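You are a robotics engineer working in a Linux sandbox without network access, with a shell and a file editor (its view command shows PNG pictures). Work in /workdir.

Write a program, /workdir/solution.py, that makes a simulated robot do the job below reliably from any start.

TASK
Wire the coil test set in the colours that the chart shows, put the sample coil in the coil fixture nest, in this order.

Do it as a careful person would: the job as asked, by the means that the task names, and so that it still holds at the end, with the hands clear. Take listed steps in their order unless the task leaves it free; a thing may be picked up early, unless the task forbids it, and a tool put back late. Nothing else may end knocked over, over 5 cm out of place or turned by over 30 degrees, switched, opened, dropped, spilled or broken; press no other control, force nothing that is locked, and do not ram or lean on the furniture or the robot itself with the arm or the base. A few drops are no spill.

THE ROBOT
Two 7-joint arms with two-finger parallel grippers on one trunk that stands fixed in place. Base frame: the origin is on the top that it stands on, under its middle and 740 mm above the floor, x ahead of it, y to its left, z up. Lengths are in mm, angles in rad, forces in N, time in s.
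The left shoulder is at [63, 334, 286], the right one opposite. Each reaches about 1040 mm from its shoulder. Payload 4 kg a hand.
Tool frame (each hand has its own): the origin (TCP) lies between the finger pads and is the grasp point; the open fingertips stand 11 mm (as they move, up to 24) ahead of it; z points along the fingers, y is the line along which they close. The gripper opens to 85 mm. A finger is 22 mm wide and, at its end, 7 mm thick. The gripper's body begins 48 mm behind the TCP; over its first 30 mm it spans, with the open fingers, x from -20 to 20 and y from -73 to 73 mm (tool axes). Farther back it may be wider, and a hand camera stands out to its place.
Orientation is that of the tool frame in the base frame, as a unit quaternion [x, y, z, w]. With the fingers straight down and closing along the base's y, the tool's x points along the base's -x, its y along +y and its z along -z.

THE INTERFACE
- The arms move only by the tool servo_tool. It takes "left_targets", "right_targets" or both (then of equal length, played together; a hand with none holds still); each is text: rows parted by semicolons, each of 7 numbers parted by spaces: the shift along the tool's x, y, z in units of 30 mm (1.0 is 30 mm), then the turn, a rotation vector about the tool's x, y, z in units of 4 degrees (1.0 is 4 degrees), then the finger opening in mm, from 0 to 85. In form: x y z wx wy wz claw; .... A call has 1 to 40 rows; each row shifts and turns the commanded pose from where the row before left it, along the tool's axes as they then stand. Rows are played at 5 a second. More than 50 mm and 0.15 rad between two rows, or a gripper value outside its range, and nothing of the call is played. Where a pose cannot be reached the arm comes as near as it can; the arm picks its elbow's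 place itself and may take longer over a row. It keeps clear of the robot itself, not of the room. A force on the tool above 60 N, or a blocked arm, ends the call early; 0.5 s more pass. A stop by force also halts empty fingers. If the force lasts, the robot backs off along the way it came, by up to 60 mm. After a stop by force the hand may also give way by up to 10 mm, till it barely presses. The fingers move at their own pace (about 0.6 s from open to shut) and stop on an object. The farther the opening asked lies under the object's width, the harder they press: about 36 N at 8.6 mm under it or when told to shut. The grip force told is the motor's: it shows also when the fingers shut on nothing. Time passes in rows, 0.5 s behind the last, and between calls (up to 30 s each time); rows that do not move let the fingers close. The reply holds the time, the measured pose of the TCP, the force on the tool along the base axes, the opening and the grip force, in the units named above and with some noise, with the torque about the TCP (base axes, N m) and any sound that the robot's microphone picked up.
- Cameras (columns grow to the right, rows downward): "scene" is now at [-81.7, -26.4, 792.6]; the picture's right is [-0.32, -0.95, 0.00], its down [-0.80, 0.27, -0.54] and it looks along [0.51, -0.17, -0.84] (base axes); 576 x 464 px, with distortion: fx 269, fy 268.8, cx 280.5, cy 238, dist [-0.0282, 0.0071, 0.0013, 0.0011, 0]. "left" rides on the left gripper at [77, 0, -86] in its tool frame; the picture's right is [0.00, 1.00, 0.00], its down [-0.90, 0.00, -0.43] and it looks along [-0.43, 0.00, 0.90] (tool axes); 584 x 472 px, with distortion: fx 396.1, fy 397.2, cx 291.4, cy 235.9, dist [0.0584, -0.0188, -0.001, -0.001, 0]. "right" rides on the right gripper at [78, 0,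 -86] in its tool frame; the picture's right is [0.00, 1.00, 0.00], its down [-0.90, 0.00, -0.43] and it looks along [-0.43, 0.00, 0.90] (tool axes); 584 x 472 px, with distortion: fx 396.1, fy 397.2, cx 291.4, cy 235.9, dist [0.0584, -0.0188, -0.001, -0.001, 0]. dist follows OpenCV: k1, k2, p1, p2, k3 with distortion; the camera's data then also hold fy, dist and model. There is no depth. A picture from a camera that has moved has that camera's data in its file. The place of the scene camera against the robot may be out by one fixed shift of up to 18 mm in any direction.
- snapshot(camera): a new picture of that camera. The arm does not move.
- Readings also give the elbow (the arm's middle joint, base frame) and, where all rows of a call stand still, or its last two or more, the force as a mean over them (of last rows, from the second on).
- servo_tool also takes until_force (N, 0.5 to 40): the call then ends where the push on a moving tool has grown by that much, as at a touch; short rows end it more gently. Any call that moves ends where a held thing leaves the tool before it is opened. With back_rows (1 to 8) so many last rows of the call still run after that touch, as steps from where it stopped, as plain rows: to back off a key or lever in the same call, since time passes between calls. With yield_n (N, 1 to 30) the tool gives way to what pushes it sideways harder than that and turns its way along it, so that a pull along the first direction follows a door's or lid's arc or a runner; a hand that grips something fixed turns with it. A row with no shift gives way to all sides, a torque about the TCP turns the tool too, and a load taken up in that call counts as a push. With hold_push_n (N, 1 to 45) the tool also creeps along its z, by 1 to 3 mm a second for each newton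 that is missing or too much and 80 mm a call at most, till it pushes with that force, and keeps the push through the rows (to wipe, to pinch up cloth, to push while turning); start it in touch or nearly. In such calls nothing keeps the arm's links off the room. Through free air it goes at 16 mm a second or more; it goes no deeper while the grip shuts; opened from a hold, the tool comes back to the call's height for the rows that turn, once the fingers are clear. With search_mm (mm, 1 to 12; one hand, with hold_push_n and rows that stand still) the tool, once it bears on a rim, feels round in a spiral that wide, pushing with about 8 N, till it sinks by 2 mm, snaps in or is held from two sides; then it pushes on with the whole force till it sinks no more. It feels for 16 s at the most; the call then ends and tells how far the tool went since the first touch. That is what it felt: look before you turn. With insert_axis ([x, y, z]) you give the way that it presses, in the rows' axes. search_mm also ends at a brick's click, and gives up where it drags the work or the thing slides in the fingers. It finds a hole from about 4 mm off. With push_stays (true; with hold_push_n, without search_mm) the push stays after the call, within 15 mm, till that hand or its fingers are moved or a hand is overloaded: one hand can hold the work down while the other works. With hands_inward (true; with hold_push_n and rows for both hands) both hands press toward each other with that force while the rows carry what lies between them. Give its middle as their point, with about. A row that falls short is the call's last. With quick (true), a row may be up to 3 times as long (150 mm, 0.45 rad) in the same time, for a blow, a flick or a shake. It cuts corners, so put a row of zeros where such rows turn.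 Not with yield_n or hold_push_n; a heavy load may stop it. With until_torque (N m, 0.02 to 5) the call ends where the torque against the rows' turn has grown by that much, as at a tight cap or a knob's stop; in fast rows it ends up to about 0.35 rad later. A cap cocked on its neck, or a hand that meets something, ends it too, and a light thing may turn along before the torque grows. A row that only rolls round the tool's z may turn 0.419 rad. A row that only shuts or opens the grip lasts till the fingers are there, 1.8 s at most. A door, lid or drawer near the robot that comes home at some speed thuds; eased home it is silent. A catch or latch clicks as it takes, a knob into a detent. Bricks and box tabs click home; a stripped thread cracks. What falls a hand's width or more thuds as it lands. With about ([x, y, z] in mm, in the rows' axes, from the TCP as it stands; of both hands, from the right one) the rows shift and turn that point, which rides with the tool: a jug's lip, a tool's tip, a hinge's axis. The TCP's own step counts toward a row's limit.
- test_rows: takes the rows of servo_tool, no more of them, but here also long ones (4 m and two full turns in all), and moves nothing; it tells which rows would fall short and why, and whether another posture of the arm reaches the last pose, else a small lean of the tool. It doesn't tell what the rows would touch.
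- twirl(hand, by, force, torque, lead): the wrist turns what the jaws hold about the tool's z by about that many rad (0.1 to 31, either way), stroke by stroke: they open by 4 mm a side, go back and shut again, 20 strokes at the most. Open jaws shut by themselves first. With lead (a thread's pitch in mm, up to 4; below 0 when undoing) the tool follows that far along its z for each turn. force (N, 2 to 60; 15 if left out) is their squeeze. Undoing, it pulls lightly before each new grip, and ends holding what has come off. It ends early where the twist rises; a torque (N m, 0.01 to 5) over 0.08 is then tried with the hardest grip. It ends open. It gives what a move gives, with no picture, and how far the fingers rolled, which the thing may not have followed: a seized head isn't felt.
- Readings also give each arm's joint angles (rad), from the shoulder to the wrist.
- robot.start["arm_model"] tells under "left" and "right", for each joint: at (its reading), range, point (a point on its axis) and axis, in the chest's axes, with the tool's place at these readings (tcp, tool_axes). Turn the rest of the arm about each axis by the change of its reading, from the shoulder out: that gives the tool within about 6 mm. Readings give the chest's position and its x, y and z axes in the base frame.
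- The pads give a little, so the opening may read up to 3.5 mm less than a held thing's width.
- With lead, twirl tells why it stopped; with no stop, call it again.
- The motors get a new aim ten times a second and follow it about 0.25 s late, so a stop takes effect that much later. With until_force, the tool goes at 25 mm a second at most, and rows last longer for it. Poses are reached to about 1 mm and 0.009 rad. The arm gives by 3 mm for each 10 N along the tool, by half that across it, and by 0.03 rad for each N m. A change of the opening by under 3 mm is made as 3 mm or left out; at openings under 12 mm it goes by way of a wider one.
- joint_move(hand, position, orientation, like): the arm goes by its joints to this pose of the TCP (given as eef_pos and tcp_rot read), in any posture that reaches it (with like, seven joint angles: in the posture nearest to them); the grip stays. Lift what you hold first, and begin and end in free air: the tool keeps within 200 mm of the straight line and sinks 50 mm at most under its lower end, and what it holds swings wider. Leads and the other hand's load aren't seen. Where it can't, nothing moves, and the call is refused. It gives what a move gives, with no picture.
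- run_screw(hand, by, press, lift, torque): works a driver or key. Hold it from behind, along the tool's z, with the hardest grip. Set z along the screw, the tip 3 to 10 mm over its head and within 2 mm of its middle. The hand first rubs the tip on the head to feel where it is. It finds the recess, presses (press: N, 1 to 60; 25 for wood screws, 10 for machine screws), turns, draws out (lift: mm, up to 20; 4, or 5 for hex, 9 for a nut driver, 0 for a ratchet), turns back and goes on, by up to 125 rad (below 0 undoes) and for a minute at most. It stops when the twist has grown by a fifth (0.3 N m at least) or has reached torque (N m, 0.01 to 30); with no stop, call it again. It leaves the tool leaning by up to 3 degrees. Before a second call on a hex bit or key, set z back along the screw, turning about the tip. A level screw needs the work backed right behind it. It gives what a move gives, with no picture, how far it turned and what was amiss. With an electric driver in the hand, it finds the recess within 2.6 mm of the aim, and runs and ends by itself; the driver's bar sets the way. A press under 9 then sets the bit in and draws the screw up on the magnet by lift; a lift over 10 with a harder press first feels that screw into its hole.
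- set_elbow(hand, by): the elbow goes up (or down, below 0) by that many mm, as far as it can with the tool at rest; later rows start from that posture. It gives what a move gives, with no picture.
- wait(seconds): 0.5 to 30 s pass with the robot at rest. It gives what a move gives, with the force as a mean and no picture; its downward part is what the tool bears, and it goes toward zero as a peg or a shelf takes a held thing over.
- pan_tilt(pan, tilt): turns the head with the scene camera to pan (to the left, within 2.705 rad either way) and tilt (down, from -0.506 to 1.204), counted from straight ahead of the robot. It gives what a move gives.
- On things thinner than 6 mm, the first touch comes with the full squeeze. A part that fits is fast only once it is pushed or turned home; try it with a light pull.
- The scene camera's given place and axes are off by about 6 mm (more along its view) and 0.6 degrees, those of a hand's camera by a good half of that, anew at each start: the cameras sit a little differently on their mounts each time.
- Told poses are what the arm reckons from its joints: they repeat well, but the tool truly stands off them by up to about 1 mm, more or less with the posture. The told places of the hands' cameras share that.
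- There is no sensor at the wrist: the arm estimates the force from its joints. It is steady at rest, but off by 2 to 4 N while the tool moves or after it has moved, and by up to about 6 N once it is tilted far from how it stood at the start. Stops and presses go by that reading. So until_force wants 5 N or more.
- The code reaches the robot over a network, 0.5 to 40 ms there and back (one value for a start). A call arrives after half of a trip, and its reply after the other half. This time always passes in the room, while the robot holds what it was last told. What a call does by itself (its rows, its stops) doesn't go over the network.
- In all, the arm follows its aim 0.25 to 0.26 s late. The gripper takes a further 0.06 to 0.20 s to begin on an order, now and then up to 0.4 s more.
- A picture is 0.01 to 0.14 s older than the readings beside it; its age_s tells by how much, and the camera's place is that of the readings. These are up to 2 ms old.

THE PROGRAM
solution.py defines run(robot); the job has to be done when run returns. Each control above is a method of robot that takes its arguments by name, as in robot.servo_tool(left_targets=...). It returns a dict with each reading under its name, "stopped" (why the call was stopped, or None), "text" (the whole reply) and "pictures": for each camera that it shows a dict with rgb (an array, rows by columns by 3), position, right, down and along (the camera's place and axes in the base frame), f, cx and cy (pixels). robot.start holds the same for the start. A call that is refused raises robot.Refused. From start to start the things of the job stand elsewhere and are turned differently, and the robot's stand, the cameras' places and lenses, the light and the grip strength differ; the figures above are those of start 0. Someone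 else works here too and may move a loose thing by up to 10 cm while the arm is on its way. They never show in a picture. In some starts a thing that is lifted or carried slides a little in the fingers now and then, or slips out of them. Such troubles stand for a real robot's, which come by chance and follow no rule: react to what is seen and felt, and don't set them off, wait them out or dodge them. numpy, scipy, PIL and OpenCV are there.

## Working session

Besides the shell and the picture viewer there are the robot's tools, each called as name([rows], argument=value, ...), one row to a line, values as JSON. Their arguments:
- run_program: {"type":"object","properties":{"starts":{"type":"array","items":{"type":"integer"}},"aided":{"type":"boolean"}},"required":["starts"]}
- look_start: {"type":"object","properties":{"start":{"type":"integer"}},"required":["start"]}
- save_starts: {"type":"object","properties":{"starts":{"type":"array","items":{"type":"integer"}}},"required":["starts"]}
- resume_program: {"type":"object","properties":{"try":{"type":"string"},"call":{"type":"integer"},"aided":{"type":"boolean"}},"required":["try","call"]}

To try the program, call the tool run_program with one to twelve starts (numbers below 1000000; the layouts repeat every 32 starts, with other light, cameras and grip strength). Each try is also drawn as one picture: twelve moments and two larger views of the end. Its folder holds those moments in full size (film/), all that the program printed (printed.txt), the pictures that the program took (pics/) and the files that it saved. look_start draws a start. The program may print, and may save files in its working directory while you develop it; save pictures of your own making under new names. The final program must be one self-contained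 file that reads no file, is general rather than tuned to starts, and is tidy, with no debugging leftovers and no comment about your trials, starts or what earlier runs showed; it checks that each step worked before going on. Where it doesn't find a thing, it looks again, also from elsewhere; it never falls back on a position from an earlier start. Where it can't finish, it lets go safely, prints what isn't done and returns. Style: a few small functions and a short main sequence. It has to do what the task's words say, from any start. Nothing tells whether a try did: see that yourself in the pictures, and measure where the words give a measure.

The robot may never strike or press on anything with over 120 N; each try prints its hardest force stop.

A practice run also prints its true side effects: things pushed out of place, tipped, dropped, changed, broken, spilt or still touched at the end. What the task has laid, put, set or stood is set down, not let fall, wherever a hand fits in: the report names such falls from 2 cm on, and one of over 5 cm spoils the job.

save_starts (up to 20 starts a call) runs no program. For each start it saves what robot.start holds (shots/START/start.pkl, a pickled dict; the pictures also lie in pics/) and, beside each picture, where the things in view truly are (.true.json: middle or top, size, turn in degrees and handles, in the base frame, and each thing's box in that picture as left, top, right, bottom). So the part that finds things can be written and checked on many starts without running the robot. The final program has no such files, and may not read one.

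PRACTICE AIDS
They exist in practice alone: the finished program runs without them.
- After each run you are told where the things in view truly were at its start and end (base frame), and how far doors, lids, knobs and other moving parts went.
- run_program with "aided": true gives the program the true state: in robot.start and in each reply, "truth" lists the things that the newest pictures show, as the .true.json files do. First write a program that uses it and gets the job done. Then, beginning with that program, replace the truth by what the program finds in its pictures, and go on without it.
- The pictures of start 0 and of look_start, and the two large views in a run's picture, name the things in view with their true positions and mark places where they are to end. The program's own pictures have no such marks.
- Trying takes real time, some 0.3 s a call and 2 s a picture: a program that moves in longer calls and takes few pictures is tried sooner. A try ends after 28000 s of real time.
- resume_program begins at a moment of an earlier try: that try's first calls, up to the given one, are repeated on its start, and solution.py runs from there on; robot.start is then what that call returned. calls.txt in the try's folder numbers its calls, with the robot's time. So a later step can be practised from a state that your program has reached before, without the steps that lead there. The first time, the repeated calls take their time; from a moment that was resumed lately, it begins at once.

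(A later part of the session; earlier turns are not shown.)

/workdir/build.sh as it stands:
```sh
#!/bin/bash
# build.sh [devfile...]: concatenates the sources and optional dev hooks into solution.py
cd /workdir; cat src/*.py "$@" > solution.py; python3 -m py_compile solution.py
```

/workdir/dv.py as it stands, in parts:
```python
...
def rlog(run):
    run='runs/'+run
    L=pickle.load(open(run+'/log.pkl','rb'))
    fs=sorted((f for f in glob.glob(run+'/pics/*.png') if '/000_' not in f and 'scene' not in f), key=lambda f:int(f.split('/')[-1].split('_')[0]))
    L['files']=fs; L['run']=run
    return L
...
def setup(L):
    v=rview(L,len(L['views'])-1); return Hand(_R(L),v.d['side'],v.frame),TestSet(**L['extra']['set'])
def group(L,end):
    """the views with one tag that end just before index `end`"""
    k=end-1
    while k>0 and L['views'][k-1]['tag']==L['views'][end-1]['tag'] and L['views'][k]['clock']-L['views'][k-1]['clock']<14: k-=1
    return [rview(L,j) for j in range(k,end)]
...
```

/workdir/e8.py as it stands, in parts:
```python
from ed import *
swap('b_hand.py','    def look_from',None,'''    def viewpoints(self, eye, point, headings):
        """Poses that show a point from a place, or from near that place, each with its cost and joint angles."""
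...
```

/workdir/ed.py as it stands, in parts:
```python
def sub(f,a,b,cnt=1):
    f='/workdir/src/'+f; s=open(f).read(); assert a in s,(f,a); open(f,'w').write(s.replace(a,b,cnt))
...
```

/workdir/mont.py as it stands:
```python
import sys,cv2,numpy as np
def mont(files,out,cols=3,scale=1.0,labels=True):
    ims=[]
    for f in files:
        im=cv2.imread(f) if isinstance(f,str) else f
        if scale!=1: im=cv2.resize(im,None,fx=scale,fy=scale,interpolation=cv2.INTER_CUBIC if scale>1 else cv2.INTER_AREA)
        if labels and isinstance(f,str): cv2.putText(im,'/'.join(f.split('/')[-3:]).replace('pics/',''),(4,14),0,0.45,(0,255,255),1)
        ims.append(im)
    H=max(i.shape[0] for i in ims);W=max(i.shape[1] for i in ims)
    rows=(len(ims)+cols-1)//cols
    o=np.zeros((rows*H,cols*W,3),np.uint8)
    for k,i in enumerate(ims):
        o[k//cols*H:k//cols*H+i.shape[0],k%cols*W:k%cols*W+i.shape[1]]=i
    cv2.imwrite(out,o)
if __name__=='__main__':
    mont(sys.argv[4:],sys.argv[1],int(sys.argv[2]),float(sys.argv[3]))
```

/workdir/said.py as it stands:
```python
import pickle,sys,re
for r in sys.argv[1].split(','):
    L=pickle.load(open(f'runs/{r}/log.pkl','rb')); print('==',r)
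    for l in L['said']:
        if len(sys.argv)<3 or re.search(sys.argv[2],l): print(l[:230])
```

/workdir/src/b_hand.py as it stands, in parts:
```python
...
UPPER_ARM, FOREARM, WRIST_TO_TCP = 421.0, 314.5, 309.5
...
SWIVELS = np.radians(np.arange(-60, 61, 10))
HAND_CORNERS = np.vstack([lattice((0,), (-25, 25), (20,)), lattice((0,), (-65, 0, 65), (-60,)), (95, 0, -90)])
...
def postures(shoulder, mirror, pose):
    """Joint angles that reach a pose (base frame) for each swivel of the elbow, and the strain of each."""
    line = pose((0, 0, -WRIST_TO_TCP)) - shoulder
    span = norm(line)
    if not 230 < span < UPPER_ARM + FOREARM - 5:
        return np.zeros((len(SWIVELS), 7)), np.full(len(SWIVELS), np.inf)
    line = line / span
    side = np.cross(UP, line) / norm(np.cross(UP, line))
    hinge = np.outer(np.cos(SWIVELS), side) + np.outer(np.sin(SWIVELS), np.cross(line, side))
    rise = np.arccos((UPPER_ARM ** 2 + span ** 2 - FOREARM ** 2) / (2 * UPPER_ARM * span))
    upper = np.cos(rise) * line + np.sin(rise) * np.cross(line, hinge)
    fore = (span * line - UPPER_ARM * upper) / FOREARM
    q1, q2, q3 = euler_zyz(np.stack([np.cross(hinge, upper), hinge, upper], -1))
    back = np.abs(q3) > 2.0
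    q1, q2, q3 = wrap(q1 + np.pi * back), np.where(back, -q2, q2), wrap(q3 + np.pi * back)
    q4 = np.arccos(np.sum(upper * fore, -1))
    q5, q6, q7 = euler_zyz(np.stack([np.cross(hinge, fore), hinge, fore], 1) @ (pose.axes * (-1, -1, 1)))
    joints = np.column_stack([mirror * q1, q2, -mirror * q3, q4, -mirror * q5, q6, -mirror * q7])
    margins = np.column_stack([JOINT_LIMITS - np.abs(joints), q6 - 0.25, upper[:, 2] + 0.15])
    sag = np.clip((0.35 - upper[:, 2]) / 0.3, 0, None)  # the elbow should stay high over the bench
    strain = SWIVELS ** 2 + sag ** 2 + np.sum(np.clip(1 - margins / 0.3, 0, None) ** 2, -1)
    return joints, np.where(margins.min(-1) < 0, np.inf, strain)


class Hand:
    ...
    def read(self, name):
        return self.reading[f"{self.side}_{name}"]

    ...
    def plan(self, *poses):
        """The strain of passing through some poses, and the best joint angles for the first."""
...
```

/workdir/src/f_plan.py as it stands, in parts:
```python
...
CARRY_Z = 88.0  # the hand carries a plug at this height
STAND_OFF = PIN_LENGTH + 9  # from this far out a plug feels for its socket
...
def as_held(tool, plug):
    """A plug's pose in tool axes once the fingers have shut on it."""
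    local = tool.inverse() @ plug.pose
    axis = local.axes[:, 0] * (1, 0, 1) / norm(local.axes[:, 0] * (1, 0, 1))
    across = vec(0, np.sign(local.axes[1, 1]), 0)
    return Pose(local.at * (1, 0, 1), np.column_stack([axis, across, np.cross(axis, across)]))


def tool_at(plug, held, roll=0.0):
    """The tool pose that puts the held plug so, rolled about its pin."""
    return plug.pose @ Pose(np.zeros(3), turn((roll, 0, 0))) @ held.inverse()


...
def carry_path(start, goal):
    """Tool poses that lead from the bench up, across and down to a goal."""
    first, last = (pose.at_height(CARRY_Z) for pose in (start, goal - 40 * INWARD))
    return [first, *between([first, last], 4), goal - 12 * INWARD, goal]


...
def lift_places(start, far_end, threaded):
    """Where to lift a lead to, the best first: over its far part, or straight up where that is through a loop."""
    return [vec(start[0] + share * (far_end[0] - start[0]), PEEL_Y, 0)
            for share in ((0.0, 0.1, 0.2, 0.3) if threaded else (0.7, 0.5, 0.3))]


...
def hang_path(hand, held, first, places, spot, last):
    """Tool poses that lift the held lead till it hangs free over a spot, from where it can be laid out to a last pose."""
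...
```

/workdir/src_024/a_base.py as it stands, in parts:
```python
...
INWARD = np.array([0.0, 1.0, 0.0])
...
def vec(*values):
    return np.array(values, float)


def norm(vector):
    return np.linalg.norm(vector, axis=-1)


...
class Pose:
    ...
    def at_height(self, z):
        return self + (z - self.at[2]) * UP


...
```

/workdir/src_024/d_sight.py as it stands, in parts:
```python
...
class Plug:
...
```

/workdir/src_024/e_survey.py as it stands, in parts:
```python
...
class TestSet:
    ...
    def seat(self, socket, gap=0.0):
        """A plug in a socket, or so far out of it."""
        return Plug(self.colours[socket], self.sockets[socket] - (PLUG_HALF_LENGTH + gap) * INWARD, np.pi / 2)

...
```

```bash
cd /workdir && cat src/h_coil.py src/z_main.py dev/log.py dev/run.py final.py
```

```text
# ---------------------------------------------------------------- the coil

COIL_WIDTHS, COIL_OPENING = (29.0, 38.0), 52.0
COIL_GRIP = 40.0  # the grasp point's height over the coil's feet
# Shifts (mm) and turns (degrees) with which the coil is tried in the nest.
NEST_TRIES = [(0, 0, 0), (0, 0, 6), (0, 0, -6), (2.5, 0, 0), (-2.5, 0, 0), (0, 2.5, 0), (0, -2.5, 0),
              (0, 0, 12), (0, 0, -12), *lattice((-2.5, 2.5), (-2.5, 2.5), (0,))]


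def measure_coil(hand, guess):
    """The coil's pose from close by, on the bench or on the instruments; None if it isn't near the guess."""
    views = look_closely(hand, guess + COIL_MIDDLE, INWARD, 190.0)
    planes = [(view, Grid.flat(guess - 130, guess + 130, z, 2.0)) for view in views for z in (0.0, NEST_FLOOR)]
    places = [at for likeness, at in starmap(spot_coil, planes) if likeness > 0.5]
    if places:
        return fit_coil(views, max(places, key=lambda at: sum(coil_likeness(view, at) for view in views)))
    return fit_lying_coil(views, [at for at in starmap(spot_winding, planes) if at is not None])


def quarter_turns(pose, pivot):
    return [Pose(pivot, turn(quarter * np.pi / 2 * UP)) @ (pose - pivot) for quarter in range(4)]


def coil_path(tool, goal):
    """Tool poses that lift the coil well over the nest's rim and carry it to a goal."""
    first, last = (pose.at_height(NEST_RIM + 35 + COIL_GRIP) for pose in (tool, goal))
    return [first, *between([first, last])]


def plan_coil_move(hand, relief, coil, targets):
    """The tool poses that take the coil by its top or its plate and set it down in one of some poses, or None."""
    def room(pose):
        return min(relief.room(pose(hand_points(opening))) for opening in (COIL_OPENING, 35.0))

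    best = np.inf, None
    for lean, back, heading, flipped in product(range(0, 161, 10), (0, 11), range(0, 360, 15), (False, True)):
        axes = attitude(np.radians(heading), np.radians(lean), 0.0, flipped)
        held = Pose((COIL_GRIP if lean < 90 else COIL_PLATE) * UP - back * axes[:, 2], axes)
        tool = coil @ held
        cost = lean / 30 + back / 3 + max(4 - room(tool), 0) / 2
        if cost >= best[0] or room(tool) < 0.5 or cost + hand.plan(tool)[0] >= best[0]:
            continue
        for goal in (target @ held for target in targets):
            total = (cost + norm(turn_between(tool.axes, goal.axes)) / 3
                     + hand.plan(tool + HOVER, tool, *coil_path(tool, goal), goal)[0])
            if total < best[0] and wrist_in_front(goal) and room(goal) > 0.5:
                best = total, (tool, goal)
    return best[1]


def plan_stopover(hand, relief, coil):
    """A move that stands the coil on a free spot, or else lays it there so that it can be stood up; or None."""
    middle, free = coil(COIL_MIDDLE) * (1, 1, 0), relief.clearance()
    spots = sorted(lattice(range(-400, 401, 40), range(-240, -59, 40), (0,)),
                   key=lambda spot: norm(spot - middle) + 0.8 * norm(spot - WORK_MIDDLE) - 30 * free[BENCH.cells(spot)])
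    upright = [pose for spot in spots[:3] for pose in quarter_turns(Pose(spot, np.eye(3)), spot)]
    lying = (pose for spot in spots[:3] for pose in quarter_turns(coil + (spot - middle), spot))
    detours = (plan_coil_move(hand, relief, coil, [pose]) for pose in lying if plan_coil_move(hand, relief, pose, upright))
    return plan_coil_move(hand, relief, coil, upright) or next(filter(None, detours), None)


def has_slid(hand, first_view, coil):
    """Whether the held coil has moved in the fingers since a picture showed it in a pose."""
    outline = first_view.outline(coil(coil_hull(np.zeros(3), 1.0))) & ~first_view.hidden
    pattern = (first_view.slopes * outline[..., None])[30:-30, 30:-30]
    scores = cv2.matchTemplate(hand.look().slopes, pattern, cv2.TM_CCORR)
    say("slide", np.subtract(np.unravel_index(np.argmax(scores), scores.shape), 30))
    return norm(np.subtract(np.unravel_index(np.argmax(scores), scores.shape), 30)) > 7


def set_down(hand, tool):
    """Lower the held coil till it bears; True if that is no higher than planned."""
    if hand.move(tool + 16 * UP, until_force=8):
        hand.aim = hand.pose
        hand.move(tool - 10 * UP, step=3, until_force=6)
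    say("lowered", hand.pose.at - tool.at, hand)
    hand.move(hand.pose)
    return hand.pose.at[2] < tool.at[2] + 1.9


def seat_coil(hand, nest, coil, tool, goal):
    """Take the held coil into the nest; where it slides in the fingers or won't go down, put it back."""
    way, first_view = coil_path(tool, goal), hand.look()
    for x, y, angle in NEST_TRIES if hand.move(*way, until_force=12) else ():
        if has_slid(hand, first_view, coil):
            break
        if set_down(hand, Pose(nest + (x, y, 0), turn(np.radians(angle) * UP)) @ (goal - nest)):
            return True
        hand.move(hand.aim + 8 * UP)
    if hand.width > COIL_WIDTHS[0]:
        hand.move(hand.aim.at_height(way[0].at[2]), way[0], until_force=12)
        set_down(hand, tool)
    return False


def move_coil(hand, test_set, relief, coil):
    """Take the coil to the nest if it stands on the bench, else to a free spot; True if it went down in the nest."""
    nest, stands = test_set.nest, coil.at[2] == 0 and coil.axes[2, 2] > 0.99
    direct = stands and plan_coil_move(hand, relief, coil, quarter_turns(Pose(nest, np.eye(3)), nest))
    move = direct or plan_stopover(hand, relief, coil)
    say("move", bool(direct), move and [(pose.at, pose.axes[:, 2] * 100) for pose in move])
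    if move is None:
        raise Unfinished("no grasp was found on it")
    if not pinch(hand, move[0], COIL_OPENING, COIL_WIDTHS):
        return False
    tag("coil held")
    seated = direct and seat_coil(hand, nest, coil, *move)
    if not direct and hand.move(*coil_path(*move), until_force=12):
        set_down(hand, move[1])
    let_go(hand, COIL_OPENING)
    return seated


def place_coil(hand, test_set, sight):
    """Put the coil in the nest, and see that it stands there."""
    guess, seated = sight.coil, False
    for _ in range(12):
        tag("coil placed")
        hand.grip(OPEN)
        coil = None if guess is None else measure_coil(hand, guess)
        say("coil", seated, coil and (coil.at, coil.axes[:, 0] * 100, coil.axes[:, 2] * 100), test_set.nest)
        if coil is None:
            sight = survey(hand, test_set, sight.plugged)
            guess = test_set.nest if sight.coil is None else sight.coil
        elif seated and norm(coil(COIL_MIDDLE) - COIL_MIDDLE - test_set.nest) < 4:
            return
        else:
            seated = move_coil(hand, test_set, Relief(test_set, replace(sight, coil=None)), coil)
            guess = test_set.nest if seated else hand.aim((0, 0, 20)) * (1, 1, 0)
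    raise Unfinished("it wasn't found" if coil is None else "it wouldn't go in")


# ---------------------------------------------------------------- the job

def release(hand):
    """Lower whatever the hand still holds till it bears, and let go of it."""
    if hand.claw == SHUT:
        hand.aim = hand.pose
        hand.move(hand.aim.at_height(20.0), until_force=7)
        let_go(hand, min(hand.width + 14, OPEN))


def run(robot):
    hand, undone = None, "the test set isn't wired and the coil isn't in its nest"
    try:
        frame = find_layout(robot)
        hand, spare = (Hand(robot, side, frame) for side in ("right", "left")[::1 if frame.axes[0, 0] > 0 else -1])
        park(spare)
        test_set = study_test_set(hand)
        say("set", test_set)
        sight = wire(hand, test_set)
        undone = "the coil isn't in its nest"
        place_coil(hand, test_set, sight)
        print("The test set is wired and the coil is in its nest.")
    except (Unfinished, robot.Refused) as reason:
        print(f"Not done: {undone} ({reason}).")
        if hand:
            release(hand)


# ---- dev: log of all views
import pickle, traceback
np.set_printoptions(suppress=True, precision=1, linewidth=170)
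LOG = dict(views=[], tag='', extra={})
_look = Hand.look
def _logged_look(self):
    view = _look(self)
    LOG['views'].append(dict(at=view.camera.at, axes=view.camera.axes, hidden=np.packbits(view.hidden), tag=LOG['tag'], tint=np.median(self.tints, axis=0), side=self.side,
        frame=(self.frame.at, self.frame.axes), pose=(self.pose.at, self.pose.axes), width=self.width, clock=self.reading['clock'],
        truth=LOG.get('truth'), picture={k: v for k, v in view.picture.items() if k != 'rgb'}))
    return view
Hand.look = _logged_look
class Spy:
    def __init__(self, robot):
        self._robot = robot; LOG['calls'] = []; LOG['start'] = {k: v for k, v in robot.start.items()}
    def __getattr__(self, name):
        item = getattr(self._robot, name)
        if name in ('start', 'Refused'): return item
        def call(**kw):
            try:
                reply = item(**kw)
            except self._robot.Refused as e:
                LOG['calls'].append((name, kw, str(e))); raise
            if name == 'snapshot': LOG['truth'] = reply.get('truth')
            slim = dict(reply); slim['pictures'] = {c: {k: v for k, v in p.items() if k != 'rgb'} for c, p in (reply.get('pictures') or {}).items()}
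            LOG['calls'].append((name, kw, slim))
            return reply
        return call
def logged(main):
    def run(robot):
        try:
            main(Spy(robot))
        except Exception:
            print(traceback.format_exc()[-900:])
        pickle.dump(LOG, open('log.pkl', 'wb'))
    return run


LOG['said'] = []
def tag(name): LOG['tag'] = name
def say(*items):
    out = []
    for it in items:
        if isinstance(it, Hand):
            r = it.reading; text = r['text']
            out.append('[t%d #%d w%.1f F%s %s %s]' % (r['clock'], len(LOG['calls']), it.width, np.round(it.read('force')).astype(int).tolist(), (r['stopped'] or '')[:70], text[text.find('heard'):][:20].split('\n')[0] if 'heard' in text else ''))
        elif isinstance(it, Plug): out.append('%s%s h%d r%d s%.2f' % (it.colour, it.at, np.degrees(it.heading), np.degrees(it.rise), it.score))
        elif isinstance(it, Grasp):
            out.append('cost %.1f' % it.cost + ('' if it.tool is None else ' z%.1f open%d zaxis%s held%s' % (it.tool.at[2], it.opening, np.round(it.tool.axes[:, 2] * 100).astype(int), it.held.at)))
        elif isinstance(it, Sight):
            out.append('loose ' + ' '.join('%s(%d,%d)' % (p.colour[:3], *p.at[:2]) for p in it.loose) + ' | in ' + ''.join(str(k) for k in sorted(it.plugged)) + ' | coil %s' % it.coil)
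        elif isinstance(it, TestSet): LOG['extra']['set'] = dict(it.__dict__); out.append('%s' % it.nest)
        elif isinstance(it, float): out.append('%.2f' % it)
        else: out.append(str(it))
    LOG['said'].append('v%d ' % len(LOG['views']) + ' '.join(out))
run = logged(run)
"""Builds the clean solution.py from src/ (without logging)."""
import glob,re,py_compile
text=''.join(open(f).read() for f in sorted(glob.glob('src/*.py')))
out=[l for l in text.split('\n') if not re.match(r'\s*(say|tag)\(',l) and not l.rstrip().endswith('# dev')]
open('solution.py','w').write('\n'.join(out))
py_compile.compile('solution.py',doraise=True)
print(len(out),'lines; longest',max(map(len,out)))
```

```bash
cd /workdir && cat dv.py | head -80; python3 - <<'E'
import pickle
L=pickle.load(open('runs/024_start130/log.pkl','rb'))
for s in L['said'][:14]: print(s[:250])
E
```

```text
import pickle,glob,json,sys,time
from solution import *
from mont import mont
np.set_printoptions(suppress=True,precision=1,linewidth=170)
def rlog(run):
    run='runs/'+run
    L=pickle.load(open(run+'/log.pkl','rb'))
    fs=sorted((f for f in glob.glob(run+'/pics/*.png') if '/000_' not in f and 'scene' not in f), key=lambda f:int(f.split('/')[-1].split('_')[0]))
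    L['files']=fs; L['run']=run
    return L
def rview(L,k):
    d=L['views'][k]; pic=dict(d['picture']); pic['rgb']=cv2.imread(L['files'][k])[...,::-1].copy()
    h,w=pic['rgb'].shape[:2]
    if 'tint' not in d:
        if 'tints' not in L: L['tints']=[np.median(cv2.imread(L['files'][j])[...,::-1].reshape(-1,3)[np.unpackbits(L['views'][j]['hidden'])[:h*w]==0],axis=0) for j in range(min(17,len(L['views'])))]
        d['tint']=np.median(L['tints'][:k+1],axis=0)
    pic['rgb']=np.float32(100*(pic['rgb']/d['tint']))
    v=View(pic,Pose(d['at'],d['axes']),np.unpackbits(d['hidden'])[:h*w].reshape(h,w)>0); v.d=d; v.tag=d['tag']; v.k=k
    v.frame=Pose(*d['frame']); v.pose=Pose(*d['pose']); return v
def views(L,tag=''):
    return [rview(L,k) for k,d in enumerate(L['views']) if d['tag'].startswith(tag)]
def truths(v,name):
    out=[]
    for t in v.d['truth'] or []:
        if name in t['name']:
            h=np.radians(t.get('yaw',0)+90)-heading_of(v.frame.axes[:,0]); at=v.frame.inverse()(vec(*t.get('centre',t.get('top'))))
            out.append((t['name'],at-(3*level(h) if 'plug' in t['name'] else 0),h))
    return out
def show(v,mask=False):
    im=np.uint8(np.clip(v.rgb[...,::-1],0,255)).copy()
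    if mask and v.hidden is not None: cv2.drawContours(im,cv2.findContours(v.hidden.astype(np.uint8),0,1)[0],-1,(255,0,255),1)
    return im
PAL={'red':(0,0,255),'yellow':(0,255,255),'green':(0,255,0),'blue':(255,60,0),'black':(255,0,255)}
class _R:
    def __init__(s,L): s.start=L['start']
def setup(L):
    v=rview(L,len(L['views'])-1); return Hand(_R(L),v.d['side'],v.frame),TestSet(**L['extra']['set'])
def group(L,end):
    """the views with one tag that end just before index `end`"""
    k=end-1
    while k>0 and L['views'][k-1]['tag']==L['views'][end-1]['tag'] and L['views'][k]['clock']-L['views'][k-1]['clock']<14: k-=1
    return [rview(L,j) for j in range(k,end)]
def heat(R): return cv2.applyColorMap(np.uint8(np.sqrt(np.clip(R.heights/66,0,1))*255),cv2.COLORMAP_BONE)
def px(p): return np.int32(BENCH.cells(p)[::-1]).T.copy()
v11 set [12.9 55.5 62. ]
v16 survey loose red(-285,-253) yel(-236,-166) blu(-352,-92) gre(-265,-22) bla(-230,-96) blu(171,-104) yel(292,-146) red(244,-220) gre(262,-32) bla(294,-65) | in  | coil [483.  30.   0.] [t78 #43 w85.1 F[1, 3, -1]  ]
v16 costs {'red': [1.4, 0.9], 'yel': [1.2, 0.0], 'gre': [3.0, 3.0], 'blu': [1.2, 0.0], 'bla': [2.6, 1.3]} ['blu', 'gre', 'bla', 'yel', 'red']
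v16 job 9 blue[ 171.  -104.5    6.5] h345 r0 s1.77 0.00 
v18 grasp blue[ 172.6 -106.     6.5] h346 r0 s1.95 cost 0.0 z27.2 open26 zaxis[ 17  -4 -98] held[ 3.6 -0.  21.7] [t91 #48 w85.1 F[1, 0, 0]  ]
v18 threaded False
v18 hang [-180.9 -130.     0. ] [-180.  -193.5  601.1]
v18 carried True [t167 #57 w12.9 F[-1, 1, -1]  ]
v18 search [ -0.5 -11.9  -0.7] None [t179 #58 w12.9 F[-2, -4, -1]  ]
v18 search [-0.7 -9.2 -0.9] [0.1, 2.4, -0.1] [t190 #60 w12.9 F[-3, -5, 0]  ]
v18 laid down [  78.8 -102.4    7.5] [t201 #63 w12.9 F[1, 0, 0]  ]
v23 survey loose red(-283,-254) gre(-264,-22) yel(-237,-168) blu(80,-96) yel(292,-146) blu(-150,-150) red(240,-220) bla(278,-72) bla(-238,-130) gre(260,-32) | in  | coil [483.  30.   0.] [t238 #79 w85.1 F[2, 2, -1]  ]
v23 costs {'red': [1.4, 0.9], 'yel': [0.2, 0.0], 'gre': [3.0, 3.0], 'blu': [1.8, 0.8], 'bla': [1.3, 1.4]} ['gre', 'blu', 'bla', 'yel', 'red']
v23 job 8 green[-264.5  -22.5    6.5] h180 r0 s1.95 3.00 
```

```bash
cd /workdir && python3 - <<'E'
import pickle,numpy as np
np.set_printoptions(suppress=True,precision=2,linewidth=200)
L=pickle.load(open('runs/024_start130/log.pkl','rb'))
for i in range(48,63):
    n,kw,r=L['calls'][i]
    if isinstance(r,str): print(i,n,r);continue
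    side='right' if 'right_targets' in kw or kw.get('hand')=='right' else 'left'
    rows=kw.get(side+'_targets','')
    print(i,n,len(rows.split(';')),{k:v for k,v in kw.items() if 'targets' not in k},np.array(r[side+'_eef_pos']),np.array(r[side+'_joint angles']),np.array(r[side+'_elbow']),r['stopped'])
print(L['calls'][57][2]['text'])
print(L['start']['arm_model']['right'])
E
```

```text
48 servo_tool 4 {} [ 634.2 -274.9  170. ] [ 0.01  0.6  -0.04  1.53 -0.14  0.79  0.58] [ 295.9 -334.   634. ] None
49 joint_move 1 {'hand': 'right', 'position': [681.3782365113772, -204.0405332792506, 170.0], 'like': [0.23852937426087362, 0.8624532583187273, -0.0, 1.271075438891177, 0.10406067719161759, 0.854676347458206, -0.5304731156825292], 'orientation': [0.9896358661252409, -0.1141259347591436, 0.08658191930461756, 0.009984725505724268]} [ 681.4 -204.2  169.3] [ 0.29  0.77  0.13  1.18 -0.02  1.04 -0.43] [ 342.1 -250.   588. ] None
50 servo_tool 5 {} [ 681.2 -204.2   86.7] [ 0.3   0.86  0.12  1.28 -0.02  0.85 -0.44] [ 367.  -240.9  560. ] None
51 servo_tool 1 {} [ 681.3 -204.3   86.8] [ 0.3   0.86  0.12  1.28 -0.02  0.85 -0.44] [ 367.  -240.9  560. ] None
52 servo_tool 3 {} [ 681.1 -204.3   52.8] [ 0.3   0.91  0.12  1.3  -0.03  0.78 -0.44] [ 379.  -237.1  544.1] None
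53 servo_tool 3 {'until_force': 8} [ 681.3 -203.8   27.3] [ 0.3   0.95  0.12  1.31 -0.03  0.73 -0.45] [ 388.1 -233.9  531. ] None
54 servo_tool 1 {} [ 681.4 -203.7   27.4] [ 0.3   0.95  0.12  1.31 -0.03  0.73 -0.45] [ 388.1 -233.9  531. ] None
55 servo_tool 31 {'until_force': 10} [ 346.3 -217.2  601.6] [ 1.37 -0.66  0.42  1.56  0.37  1.31 -0.07] [  16.  -583.1  618.9] None
56 servo_tool 22 {'until_force': 12} [ 744.7 -149.6   53.3] [ 3.04 -1.38  1.92  0.66  1.03  1.43  1.07] [ 471.  -359.9  369.8] None
57 servo_tool 10 {'hold_push_n': 12, 'search_mm': 6, 'insert_axis': [0.9848077530122081, -6.123233995736766e-17, 0.17364817766693033]} [ 744.6 -135.    52.2] [ 3.07 -1.39  1.92  0.62  1.03  1.44  1.06] [ 472.9 -344.   366.9] None
58 servo_tool 5 {} [ 744.8 -146.5   53.7] [ 3.04 -1.38  1.91  0.66  1.03  1.43  1.06] [ 472.  -358.1  370.1] None
59 servo_tool 10 {'hold_push_n': 12, 'search_mm': 11, 'insert_axis': [0.9840945844377692, -0.008786678266402429, 0.17742785340892034]} [ 744.4 -132.3   52. ] [ 3.08 -1.39  1.92  0.63  1.04  1.44  1.06] [ 472.8 -344.   366.9] None
60 servo_tool 5 {} [ 744.7 -145.5   55.4] [ 3.04 -1.39  1.9   0.65  1.03  1.43  1.06] [ 472.  -357.8  369.1] None
61 servo_tool 7 {'until_force': 12} [ 594.5 -205.1   54.2] [ 2.64 -1.22  1.88  1.52  1.07  1.15  0.68] [ 412.  -505.1  436.8] None
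62 servo_tool 3 {'until_force': 7} [ 595.1 -205.    28.9] [ 2.65 -1.24  1.92  1.53  1.09  1.1   0.68] [ 417.1 -503.1  427. ] None
clock: 179.5
left_eef_pos: [319.4, 330.2, 440.2]
left_tcp_rot: [-0.382, 0.919, 0.038, 0.092]
left_force: [0.7, 0.7, 1.0]
left_mean force: [0.64, 0.79, 0.94]
left_wrist_torque: [-0.06, 0.17, -0.06]
left_gripper_width: 85.1
left_grip_force: 0.1
left_joint angles: [0.225, -0.216, 0.023, 1.637, 0.173, 1.609, 2.168]
left_elbow: [-27.0, 355.1, 697.2]
right_eef_pos: [744.6, -135.0, 52.2]
right_tcp_rot: [0.707, 0.702, 0.059, -0.063]
right_force: [-1.9, -4.5, -1.0]
right_mean force: [-1.67, -4.19, -0.88]
right_wrist_torque: [0.26, -0.01, 0.15]
right_gripper_width: 12.9
right_grip_force: 40.0
right_joint angles: [3.074, -1.391, 1.918, 0.621, 1.031, 1.44, 1.065]
right_elbow: [472.9, -344.0, 366.9]
right hand out of reach, approached as far as the arm can: row 6, 7, 8, 9, 10 (row 6: joint 1 at its end (1 is at the shoulder); short by 0.0 mm and 0.0 rad)
right joints allow a turn about the tool's z of: [4.014, -1.92]
chest position: [-0.1, -0.2, 285.9]
chest axes: [[1.0, 0.0, 0.0], [0.0, 1.0, 0.0], [0.0, 0.0, 1.0]]
head pan, tilt: [-0.531, 0.871]
{'at': [0.318, 0.514, 1.00985, 1.40499, -0.43267, 1.457, -2.46057], 'range': [[-3.05433, 3.05433], [-2.19911, 2.19911], [-3.05433, 3.05433], [0.03491, 2.53073], [-3.05433, 3.05433], [-2.04204, 2.04204], [-3.05433, 3.05433]], 'point': [[60.0, -330.0, -128.3], [61.7, -335.1, 0.0], [161.9, -308.8, 183.2], [263.6, -271.8, 363.8], [427.9, -397.4, 337.3], [509.8, -463.4, 325.2], [509.9, -463.2, 157.8]], 'axis': [[0.0, 0.0, 1.0], [-0.3127, 0.9498, 0.0], [-0.467, -0.1537, -0.8708], [0.534, 0.7359, -0.4163], [-0.7722, 0.625, 0.1142], [0.6291, 0.7773, 0.0002], [0.0004, -0.0006, 1.0]], 'slides': [False, False, False, False,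 False, False, False], 'tcp': [509.8, -463.1, 15.7], 'tool_axes': [[-1.0, -0.0006, 0.0004], [-0.0006, 1.0, 0.0006], [-0.0004, 0.0006, -1.0]]}
```

```bash
cd /workdir && cat > hq.py <<'E'
import pickle,numpy as np,glob,sys
np.set_printoptions(suppress=True,precision=2,linewidth=200)
rows=[]
for f in sorted(glob.glob('runs/02[0-9]_start*/log.pkl')):
    L=pickle.load(open(f,'rb'))
    if not L['views']: continue
    side=L['views'][-1]['side']; C=L['calls']
    for i,(n,kw,r) in enumerate(C[:-3]):
        if n=='servo_tool' and not isinstance(r,str) and kw.get('until_force')==10 and r[side+'_eef_pos'][2]>500 and not r['stopped'] and C[i+1][1].get('until_force')!=10:
            j=i+1
            while C[j+1][1].get('until_force')==C[i+1][1].get('until_force') and C[j+1][0]=='servo_tool': j+=1
            e=C[j][2]
            rows.append((r[side+'_joint angles'][1],f[5:17],i,np.array(r[side+'_joint angles'][:3]),np.array(e[side+'_joint angles'][:3]),round(e[side+'_elbow'][2]),round(e[side+'_eef_pos'][2])))
rows.sort(key=lambda r:r[0])
print(len(rows))
for r in rows[:45]: print(*r[1:])
print([ (r[1],round(r[0],2)) for r in rows if r[4][1]<-0.3])
E
python3 hq.py
```

```text
156
024_start130 55 [ 1.37 -0.66  0.42] [ 3.04 -1.38  1.92] 370 53
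022_start98/ 57 [ 1.36 -0.66  0.42] [ 3.04 -1.38  1.92] 370 52
022_start119 49 [ 0.94 -0.65  0.29] [ 2.98 -1.21  2.23] 440 50
022_start111 106 [ 0.79 -0.63  0.3 ] [ 3.01 -1.17  2.34] 455 52
024_start136 172 [ 0.8  -0.61  0.26] [ 3.02 -1.17  2.35] 455 51
022_start116 289 [-1.01 -0.61  0.02] [-0.12  0.9  -0.46] 550 49
022_start124 414 [-0.46 -0.6  -0.23] [-0.19  0.97 -0.59] 527 34
024_start137 48 [ 0.56 -0.59  0.34] [0.48 1.13 0.76] 461 51
022_start124 171 [ 0.46 -0.57  0.3 ] [0.45 1.1  0.64] 471 51
022_start124 351 [-0.26 -0.57 -0.23] [-0.07  1.01 -0.4 ] 510 35
024_start136 253 [-0.36 -0.56  0.01] [-0.    0.94 -0.4 ] 537 36
024_start128 112 [ 0.74 -0.54  0.47] [0.41 1.29 0.94] 399 53
024_start141 51 [ 0.78 -0.54  0.51] [ 3.06 -1.36  2.03] 378 52
024_start133 47 [ 0.73 -0.53  0.47] [0.42 1.29 0.95] 398 51
024_start137 424 [ 0.15 -0.53 -0.21] [ 0.09  0.79 -0.06] 583 38
022_start111 200 [ 0.2  -0.53  0.07] [0.19 0.93 0.02] 538 35
022_start123 108 [ 0.72 -0.52  0.47] [0.41 1.28 0.91] 400 50
024_start141 81 [ 0.01 -0.52  0.16] [0.27 1.05 0.18] 494 52
024_start133 218 [ 0.11 -0.51  0.3 ] [0.32 1.06 0.31] 489 52
024_start140 106 [ 0.04 -0.51  0.2 ] [0.28 1.05 0.2 ] 494 55
024_start131 115 [-0.32 -0.5   0.05] [ 0.17  1.05 -0.08] 494 50
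024_start138 407 [ 0.18 -0.5  -0.27] [ 0.11  0.98 -0.07] 520 38
022_start119 141 [ 0.66 -0.5   0.42] [0.38 1.27 0.81] 407 50
022_start106 195 [-0.33 -0.49  0.07] [ 0.16  1.05 -0.07] 494 50
022_start112 335 [ 0.17 -0.49 -0.21] [ 0.08  0.83 -0.1 ] 571 37
024_start130 105 [ 0.35 -0.49 -0.04] [0.41 1.09 0.33] 479 55
024_start137 329 [ 0.03 -0.49 -0.21] [ 0.05  0.84 -0.13] 566 35
022_start106 143 [-0.52 -0.48  0.04] [ 0.11  1.06 -0.21] 492 50
022_start100 52 [ 0.2  -0.48 -0.16] [0.29 0.93 0.31] 535 52
022_start119 78 [-0.43 -0.48  0.07] [ 0.14  1.07 -0.15] 490 49
024_start138 114 [-0.24 -0.48  0.12] [0.04 1.07 0.04] 486 51
024_start141 419 [ 0.18 -0.48 -0.19] [ 0.1   0.93 -0.03] 539 35
024_start130 244 [ 0.4  -0.47  0.1 ] [0.46 0.72 0.29] 602 52
022_start106 116 [-0.25 -0.47  0.11] [0.04 1.07 0.04] 486 51
022_start112 177 [ 0.   -0.47  0.19] [0.23 0.71 0.11] 603 53
024_start131 51 [ 0.95 -0.47  0.53] [0.46 1.31 0.96] 391 54
024_start140 148 [-0.45 -0.47  0.08] [ 0.14  1.06 -0.15] 491 50
024_start140 231 [ 0.54 -0.47  0.39] [0.35 1.24 0.66] 417 52
022_start118 247 [ 0.56 -0.47  0.34] [0.36 1.24 0.67] 417 51
022_start124 51 [ 0.52 -0.46  0.07] [0.53 0.73 0.39] 597 51
024_start128 51 [ 0.24 -0.46 -0.18] [0.34 1.08 0.14] 485 56
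022_start124 332 [ 0.31 -0.46 -0.17] [ 0.07  0.84 -0.1 ] 568 37
022_start118 51 [ 0.67 -0.44  0.26] [0.5  1.13 0.6 ] 461 52
024_start129 181 [ 0.12 -0.43  0.2 ] [0.23 0.92 0.21] 539 51
022_start126 52 [ 0.57 -0.43  0.2 ] [0.45 0.95 0.45] 527 50
[('024_start130', -0.66), ('022_start98/', -0.66), ('022_start119', -0.65), ('022_start111', -0.63), ('024_start136', -0.61), ('024_start141', -0.54), ('022_start111', -0.28)]
```

```bash
cd /workdir && cat > hq2.py <<'E'
from dv import *
import re
np.set_printoptions(suppress=True,precision=2,linewidth=200)
for run,ci in (('024_start130',55),('022_start119',49),('022_start111',106),('024_start136',172),('024_start141',51),('024_start137',48),('024_start131',51),('024_start128',112)):
    L=rlog(run); hand,ts=setup(L); side=hand.side
    hand.reading=L['calls'][ci-1][2]; tool=hand.pose
    # the grasp line before this call
    gl=[(i,s) for i,s in enumerate(L['said']) if re.match(r'v\d+ (grasp|unplug) ',s) and int(re.search(r'#(\d+)',s).group(1))<=ci][-1]
    m=re.search(r'\[\s*([-\d.]+)\s+([-\d.]+)\s+([-\d.]+)\s*\] h(-?\d+)',gl[1]); plug=Plug('',vec(*map(float,m.groups()[:3])),np.radians(float(m.group(4))))
    sock=int([re.search(r'job (\d)',s).group(1) for s in L['said'][:gl[0]] if ' job ' in s][-1])
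    hl=[s for s in L['said'][gl[0]:] if ' hang ' in s][0]; spot=vec(*map(float,re.search(r'\[(.*?)\]',hl).group(1).split()))
    held=as_held(tool,plug); goal=tool_at(ts.seat(sock),held); way=carry_path(tool,goal-STAND_OFF*INWARD)
    far=plug.at+(-np.sign(plug.at[0])*500,0,0)
    path=hang_path(hand,held,way[0],lift_places(plug.at,far,False),spot,way[-3])
    print(run,sock,spot,'lift',path[3].at,hand.plan(path[3])[1][:3],'top',path[-1].at,(path[-1]@held).at,hand.plan(path[-1])[0].round(2),hand.plan(path[-1])[1][:3],'end',hand.plan(way[-3])[1][:3])
E
./build.sh dev/log.py dev/run.py; python3 hq2.py
```

```text
Traceback (most recent call last):
  File "/workdir/hq2.py", line 15, in <module>
    print(run,sock,spot,'lift',path[3].at,hand.plan(path[3])[1][:3],'top',path[-1].at,(path[-1]@held).at,hand.plan(path[-1])[0].round(2),hand.plan(path[-1])[1][:3],'end',hand.plan(way[-3])[1][:3])
                                                                                                         ^^^^^^^^^^^^^^^^^^^^^^^^^^^^
AttributeError: 'float' object has no attribute 'round'
```

```bash
cd /workdir && sed -i 's/hand.plan(path\[-1\])\[0\].round(2)/round(float(hand.plan(path[-1])[0]),2)/' hq2.py && python3 hq2.py
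python3 - <<'E'
from ed import *
sub('b_hand.py',"""    strain = SWIVELS ** 2 + sag ** 2 + np.sum(""","""    recline = np.clip((-0.3 - q2) / 0.2, 0, None)  # from far back it finds no good way forward again
    strain = SWIVELS ** 2 + sag ** 2 + recline ** 2 + np.sum(""")
E
./build.sh dev/log.py dev/run.py; python3 hq2.py
```

```text
024_start130 9 [-180.9 -130.     0. ] lift [-162.41 -193.55  601.28] [ 0.97 -0.43 -0.  ] top [-170.01 -119.11  601.28] [-156.52 -105.62  590.  ] 0.0 [-0.44 -0.39 -0.  ] end [ 0.13  1.15 -0.  ]
022_start119 8 [-237.4 -130.     0. ] lift [-153.69 -190.16  606.77] [ 0.25 -0.23 -0.  ] top [-226.1  -118.7   601.11] [-213.02 -105.62  590.  ] 0.04 [-0.44 -0.48  0.07] end [ 0.14  0.99 -0.  ]
022_start111 8 [-250.7 -140.     0. ] lift [-221.56 -189.36  607.99] [ 0.36 -0.35 -0.  ] top [-239.8 -129.1  602.2] [-226.32 -115.62  590.  ] 0.12 [-0.33 -0.48  0.14] end [ 0.13  0.99 -0.  ]
024_start136 8 [-249.4 -120.     0. ] lift [-127.61 -194.37  607.2 ] [ 0.3  -0.15 -0.  ] top [-238.39 -108.99  601.42] [-225.02  -95.62  590.  ] 0.03 [-0.39 -0.49  0.06] end [ 0.13  0.99 -0.  ]
024_start141 9 [-192.8 -170.     0. ] lift [-138.77 -192.42  607.2 ] [ 0.28 -0.18 -0.  ] top [-181.79 -158.99  601.42] [-168.42 -145.62  590.  ] 0.03 [-0.37 -0.34  0.15] end [ 0.13  1.15 -0.  ]
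024_start137 8 [-245. -150.    0.] lift [ -93.89 -190.91  607.41] [ 0.19 -0.09 -0.  ] top [-234.05 -139.05  601.62] [-220.62 -125.62  590.  ] 0.14 [-0.37 -0.46  0.15] end [ 0.14  0.99 -0.  ]
024_start131 9 [-200.1 -170.     0. ] lift [-181.23 -191.83  605.11] [ 0.58 -0.38 -0.  ] top [-188.74 -158.64  605.11] [-175.72 -145.62  590.  ] 0.04 [-0.13 -0.29  0.17] end [ 0.2   1.17 -0.  ]
024_start128 9 [-201.2 -160.     0. ] lift [-105.32 -192.72  607.44] [ 0.24 -0.1  -0.  ] top [-189.8  -148.6   601.88] [-176.82 -135.62  590.  ] 0.03 [-0.34 -0.36  0.14] end [ 0.13  1.14 -0.  ]
024_start130 9 [-180.9 -130.     0. ] lift [-149.94 -196.5   607.12] [ 0.04 -0.22 -0.22] top [-160.94 -110.04  607.12] [-151.  -100.1  590. ] 0.07 [ 0.5  -0.19  0.28] end [ 0.13  1.15 -0.  ]
022_start119 8 [-237.4 -130.     0. ] lift [-153.69 -190.16  606.77] [ 0.25 -0.23 -0.  ] top [-217.1  -109.7   606.77] [-207.5 -100.1  590. ] 0.13 [ 0.39 -0.29  0.14] end [ 0.14  0.99 -0.  ]
022_start111 8 [-250.7 -140.     0. ] lift [-221.56 -189.36  607.99] [ 0.36 -0.35 -0.  ] top [-230.51 -119.81  607.99] [-220.8 -110.1  590. ] 0.16 [ 0.29 -0.29  0.13] end [ 0.13  0.99 -0.  ]
024_start136 8 [-249.4 -120.     0. ] lift [-127.61 -194.37  607.2 ] [ 0.3  -0.15 -0.  ] top [-229.3  -99.9  607.2] [-219.5  -90.1  590. ] 0.09 [ 0.44 -0.29  0.14] end [ 0.13  0.99 -0.  ]
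024_start141 9 [-192.8 -170.     0. ] lift [-138.77 -192.42  607.2 ] [ 0.28 -0.18 -0.  ] top [-181.79 -158.99  601.42] [-168.42 -145.62  590.  ] 0.07 [-0.37 -0.34  0.15] end [ 0.13  1.15 -0.  ]
024_start137 8 [-245. -150.    0.] lift [ -93.89 -190.91  607.41] [ 0.19 -0.09 -0.  ] top [-224.9  -129.9   607.41] [-215.1 -120.1  590. ] 0.22 [ 0.22 -0.29  0.14] end [ 0.14  0.99 -0.  ]
024_start131 9 [-200.1 -170.     0. ] lift [-184.61 -180.01  605.11] [-0.2  -0.3   0.15] top [-188.74 -158.64  605.11] [-175.72 -145.62  590.  ] 0.04 [-0.13 -0.29  0.17] end [ 0.2   1.17 -0.  ]
024_start128 9 [-201.2 -160.     0. ] lift [-105.32 -192.72  607.44] [ 0.24 -0.1  -0.  ] top [-189.8  -148.6   601.88] [-176.82 -135.62  590.  ] 0.1 [-0.63 -0.35 -0.  ] end [ 0.13  1.14 -0.  ]
```

```bash
cd /workdir && ./sd.sh 024_start130,024_start131,024_start141 "unplug|laid down|RESTART" 200; cat sd.sh
```

```text
== 024_start130
v18 laid down [ 78 -102 7] [#63 w12 F[1, 0, 0] ]
v78 job 0 black[-360 -16 32] h90 s0.00 3.50 RESTART black
v78 unplug black[-360 -16 32] h90 s0.00 cost 2 z49 open26 zaxis[-31 0 -95] held[-8 0 18] [#327 w85 F[-1, -1, 1] ]
v78 unplugged [#334 w13 F[0, 3, 1] heard: pop]
v78 laid down [-360 -61 11] [#335 w13 F[-1, 2, 1] FORCE ]
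== 024_start131
v61 laid down [-220 -101 7] [#336 w12 F[1, -2, 2] ]
v69 job 1 red[-329 -16 31] h90 s0.00 3.50 RESTART red
v69 unplug red[-329 -16 31] h90 s0.00 cost 1 z49 open26 zaxis[ 0 0 -100] held[-4 0 18] [#367 w85 F[1, 0, 0] ]
v69 unplugged [#374 w13 F[1, 1, -2] heard: pop]
v69 laid down [-328 -50 19] [#375 w13 F[1, 0, 2] ]
== 024_start141
v16 laid down [202 -99 7] [#59 w12 F[0, 0, -1] ]
v61 laid down [ 105 -158 14] [#310 w12 F[-4, 1, 0] FORCE ]
v64 job 0 black[-372 -16 30] h90 s0.00 3.50 RESTART black
v64 unplug black[-372 -16 30] h90 s0.00 cost 2 z47 open26 zaxis[-31 0 -95] held[-8 0 18] [#320 w85 F[0, 0, -1] ]
v64 unplugged [#326 w12 F[3, -1, 0] heard: pop]
v64 laid down [-372 -60 9] [#327 w12 F[0, -1, 0] FORCE ]
v87 job 4 None 5.00 RESTART black
#!/bin/bash
# sd.sh RUN REGEX [width]
python3 said.py $1 "$2" | sed 's/stopped in row [0-9]* (\(right\|left\) hand)://; s/it sank and bears again, or is held fr[o]*/sank/; s/the force on the tool changed by as mu[ch]*/FORCE/; s/array//g; s/\([0-9]\)\.[0-9]\?\([] ,]\)/\1\2/g; s/  */ /g; s/\[t[0-9]* /[/; s/ 6\]/]/; s/ r0 / /; s/ | coil.*//; s/survey loose/S/; s/(\[/[/g; s/\])/]/g' | cut -c1-${3:-150}
```

```bash
cd /workdir && cat > ub.py <<'E'
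from dv import *
import re
np.set_printoptions(suppress=True,precision=2,linewidth=200)
for run,ci,sock in (('024_start130',334,0),('024_start131',374,1),('024_start141',326,0)):
    L=rlog(run); hand,ts=setup(L); side=hand.side
    hand.reading=L['calls'][ci-2][2]; tool=hand.pose; 
    plug=Plug('',ts.seat(sock).at,np.pi/2); held=as_held(tool,plug)
    print(run,'seated',tool.at,hand.plan(tool),hand.read('joint angles'))
    hand.reading=L['calls'][ci-1][2]; now=hand.pose
    print('  pulled',now.at,(hand.frame@now).at,hand.plan(now),hand.read('joint angles'), hand.foot)
    for b in (0,20,30,40,45):
        p=tool-b*INWARD; c=(hand.frame@p)(HAND_CORNERS)-hand.foot
        print('  ',b,round(float(hand.plan(p)[0]),2),round(float(hand.plan(p.at_height(CARRY_Z))[0]),2),norm(c[:,:2]).min().round(), norm((hand.frame@p)((0,0,-WRIST_TO_TCP))-hand.shoulder).round())
E
python3 ub.py
```

```text
024_start130 seated [-354.97  -24.05   50.  ] (np.float64(0.4835752421264204), array([ 0.81,  0.53, -0.  ,  2.38, -0.48,  0.51, -1.93])) [0.684, 0.538, -0.157, 2.372, -0.335, 0.478, -2.082]
  pulled [-354.13  -69.65   49.2 ] [ 161.8 -168.8   49.2] (np.float64(inf), array([ 1.53,  1.04,  1.38,  2.47, -1.11,  1.27, -0.84])) [0.564, 0.515, -0.15, 2.47, -0.319, 0.424, -1.967] [  59.9 -330.2    0. ]
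   0 0.48 0.34 171.0 292.0
   20 0.72 0.52 159.0 278.0
   30 0.84 0.62 153.0 272.0
   40 0.97 0.73 148.0 265.0
   45 inf 0.78 146.0 262.0
024_start131 seated [-329.16  -20.38   50.7 ] (np.float64(1.2152036137292652), array([ 1.64,  0.63,  0.95,  2.46, -1.11,  0.57, -1.33])) [1.047, 0.442, 0.119, 2.466, -0.234, 0.241, -2.286]
  pulled [-328.8   -56.28   50.4 ] [ 205.1 -156.2   50.4] (np.float64(inf), array([ 1.76,  0.98,  1.46,  2.54, -1.28,  1.03, -0.91])) [0.644, 0.447, -0.29, 2.532, 0.59, 0.222, -3.061] [  60. -330.    0.]
   0 1.22 0.82 185.0 265.0
   20 inf 1.12 173.0 250.0
   30 inf inf 168.0 242.0
   40 inf inf 163.0 235.0
   45 inf inf 161.0 231.0
024_start141 seated [-367.02  -24.     47.8 ] (np.float64(0.522963228939378), array([ 0.81,  0.53, -0.  ,  2.38, -0.48,  0.5 , -1.92])) [0.888, 0.532, 0.112, 2.384, -0.569, 0.529, -1.815]
  pulled [-366.26  -68.9    47.3 ] [ 161.8 -169.1   47.3] (np.float64(inf), array([ 1.53,  1.04,  1.38,  2.48, -1.12,  1.27, -0.83])) [0.766, 0.511, 0.113, 2.48, -0.564, 0.469, -1.684] [  60.1 -330.     0. ]
   0 0.52 0.35 170.0 290.0
   20 0.75 0.54 158.0 277.0
   30 0.88 0.64 152.0 270.0
   40 1.01 0.75 147.0 264.0
   45 inf 0.81 145.0 260.0
```

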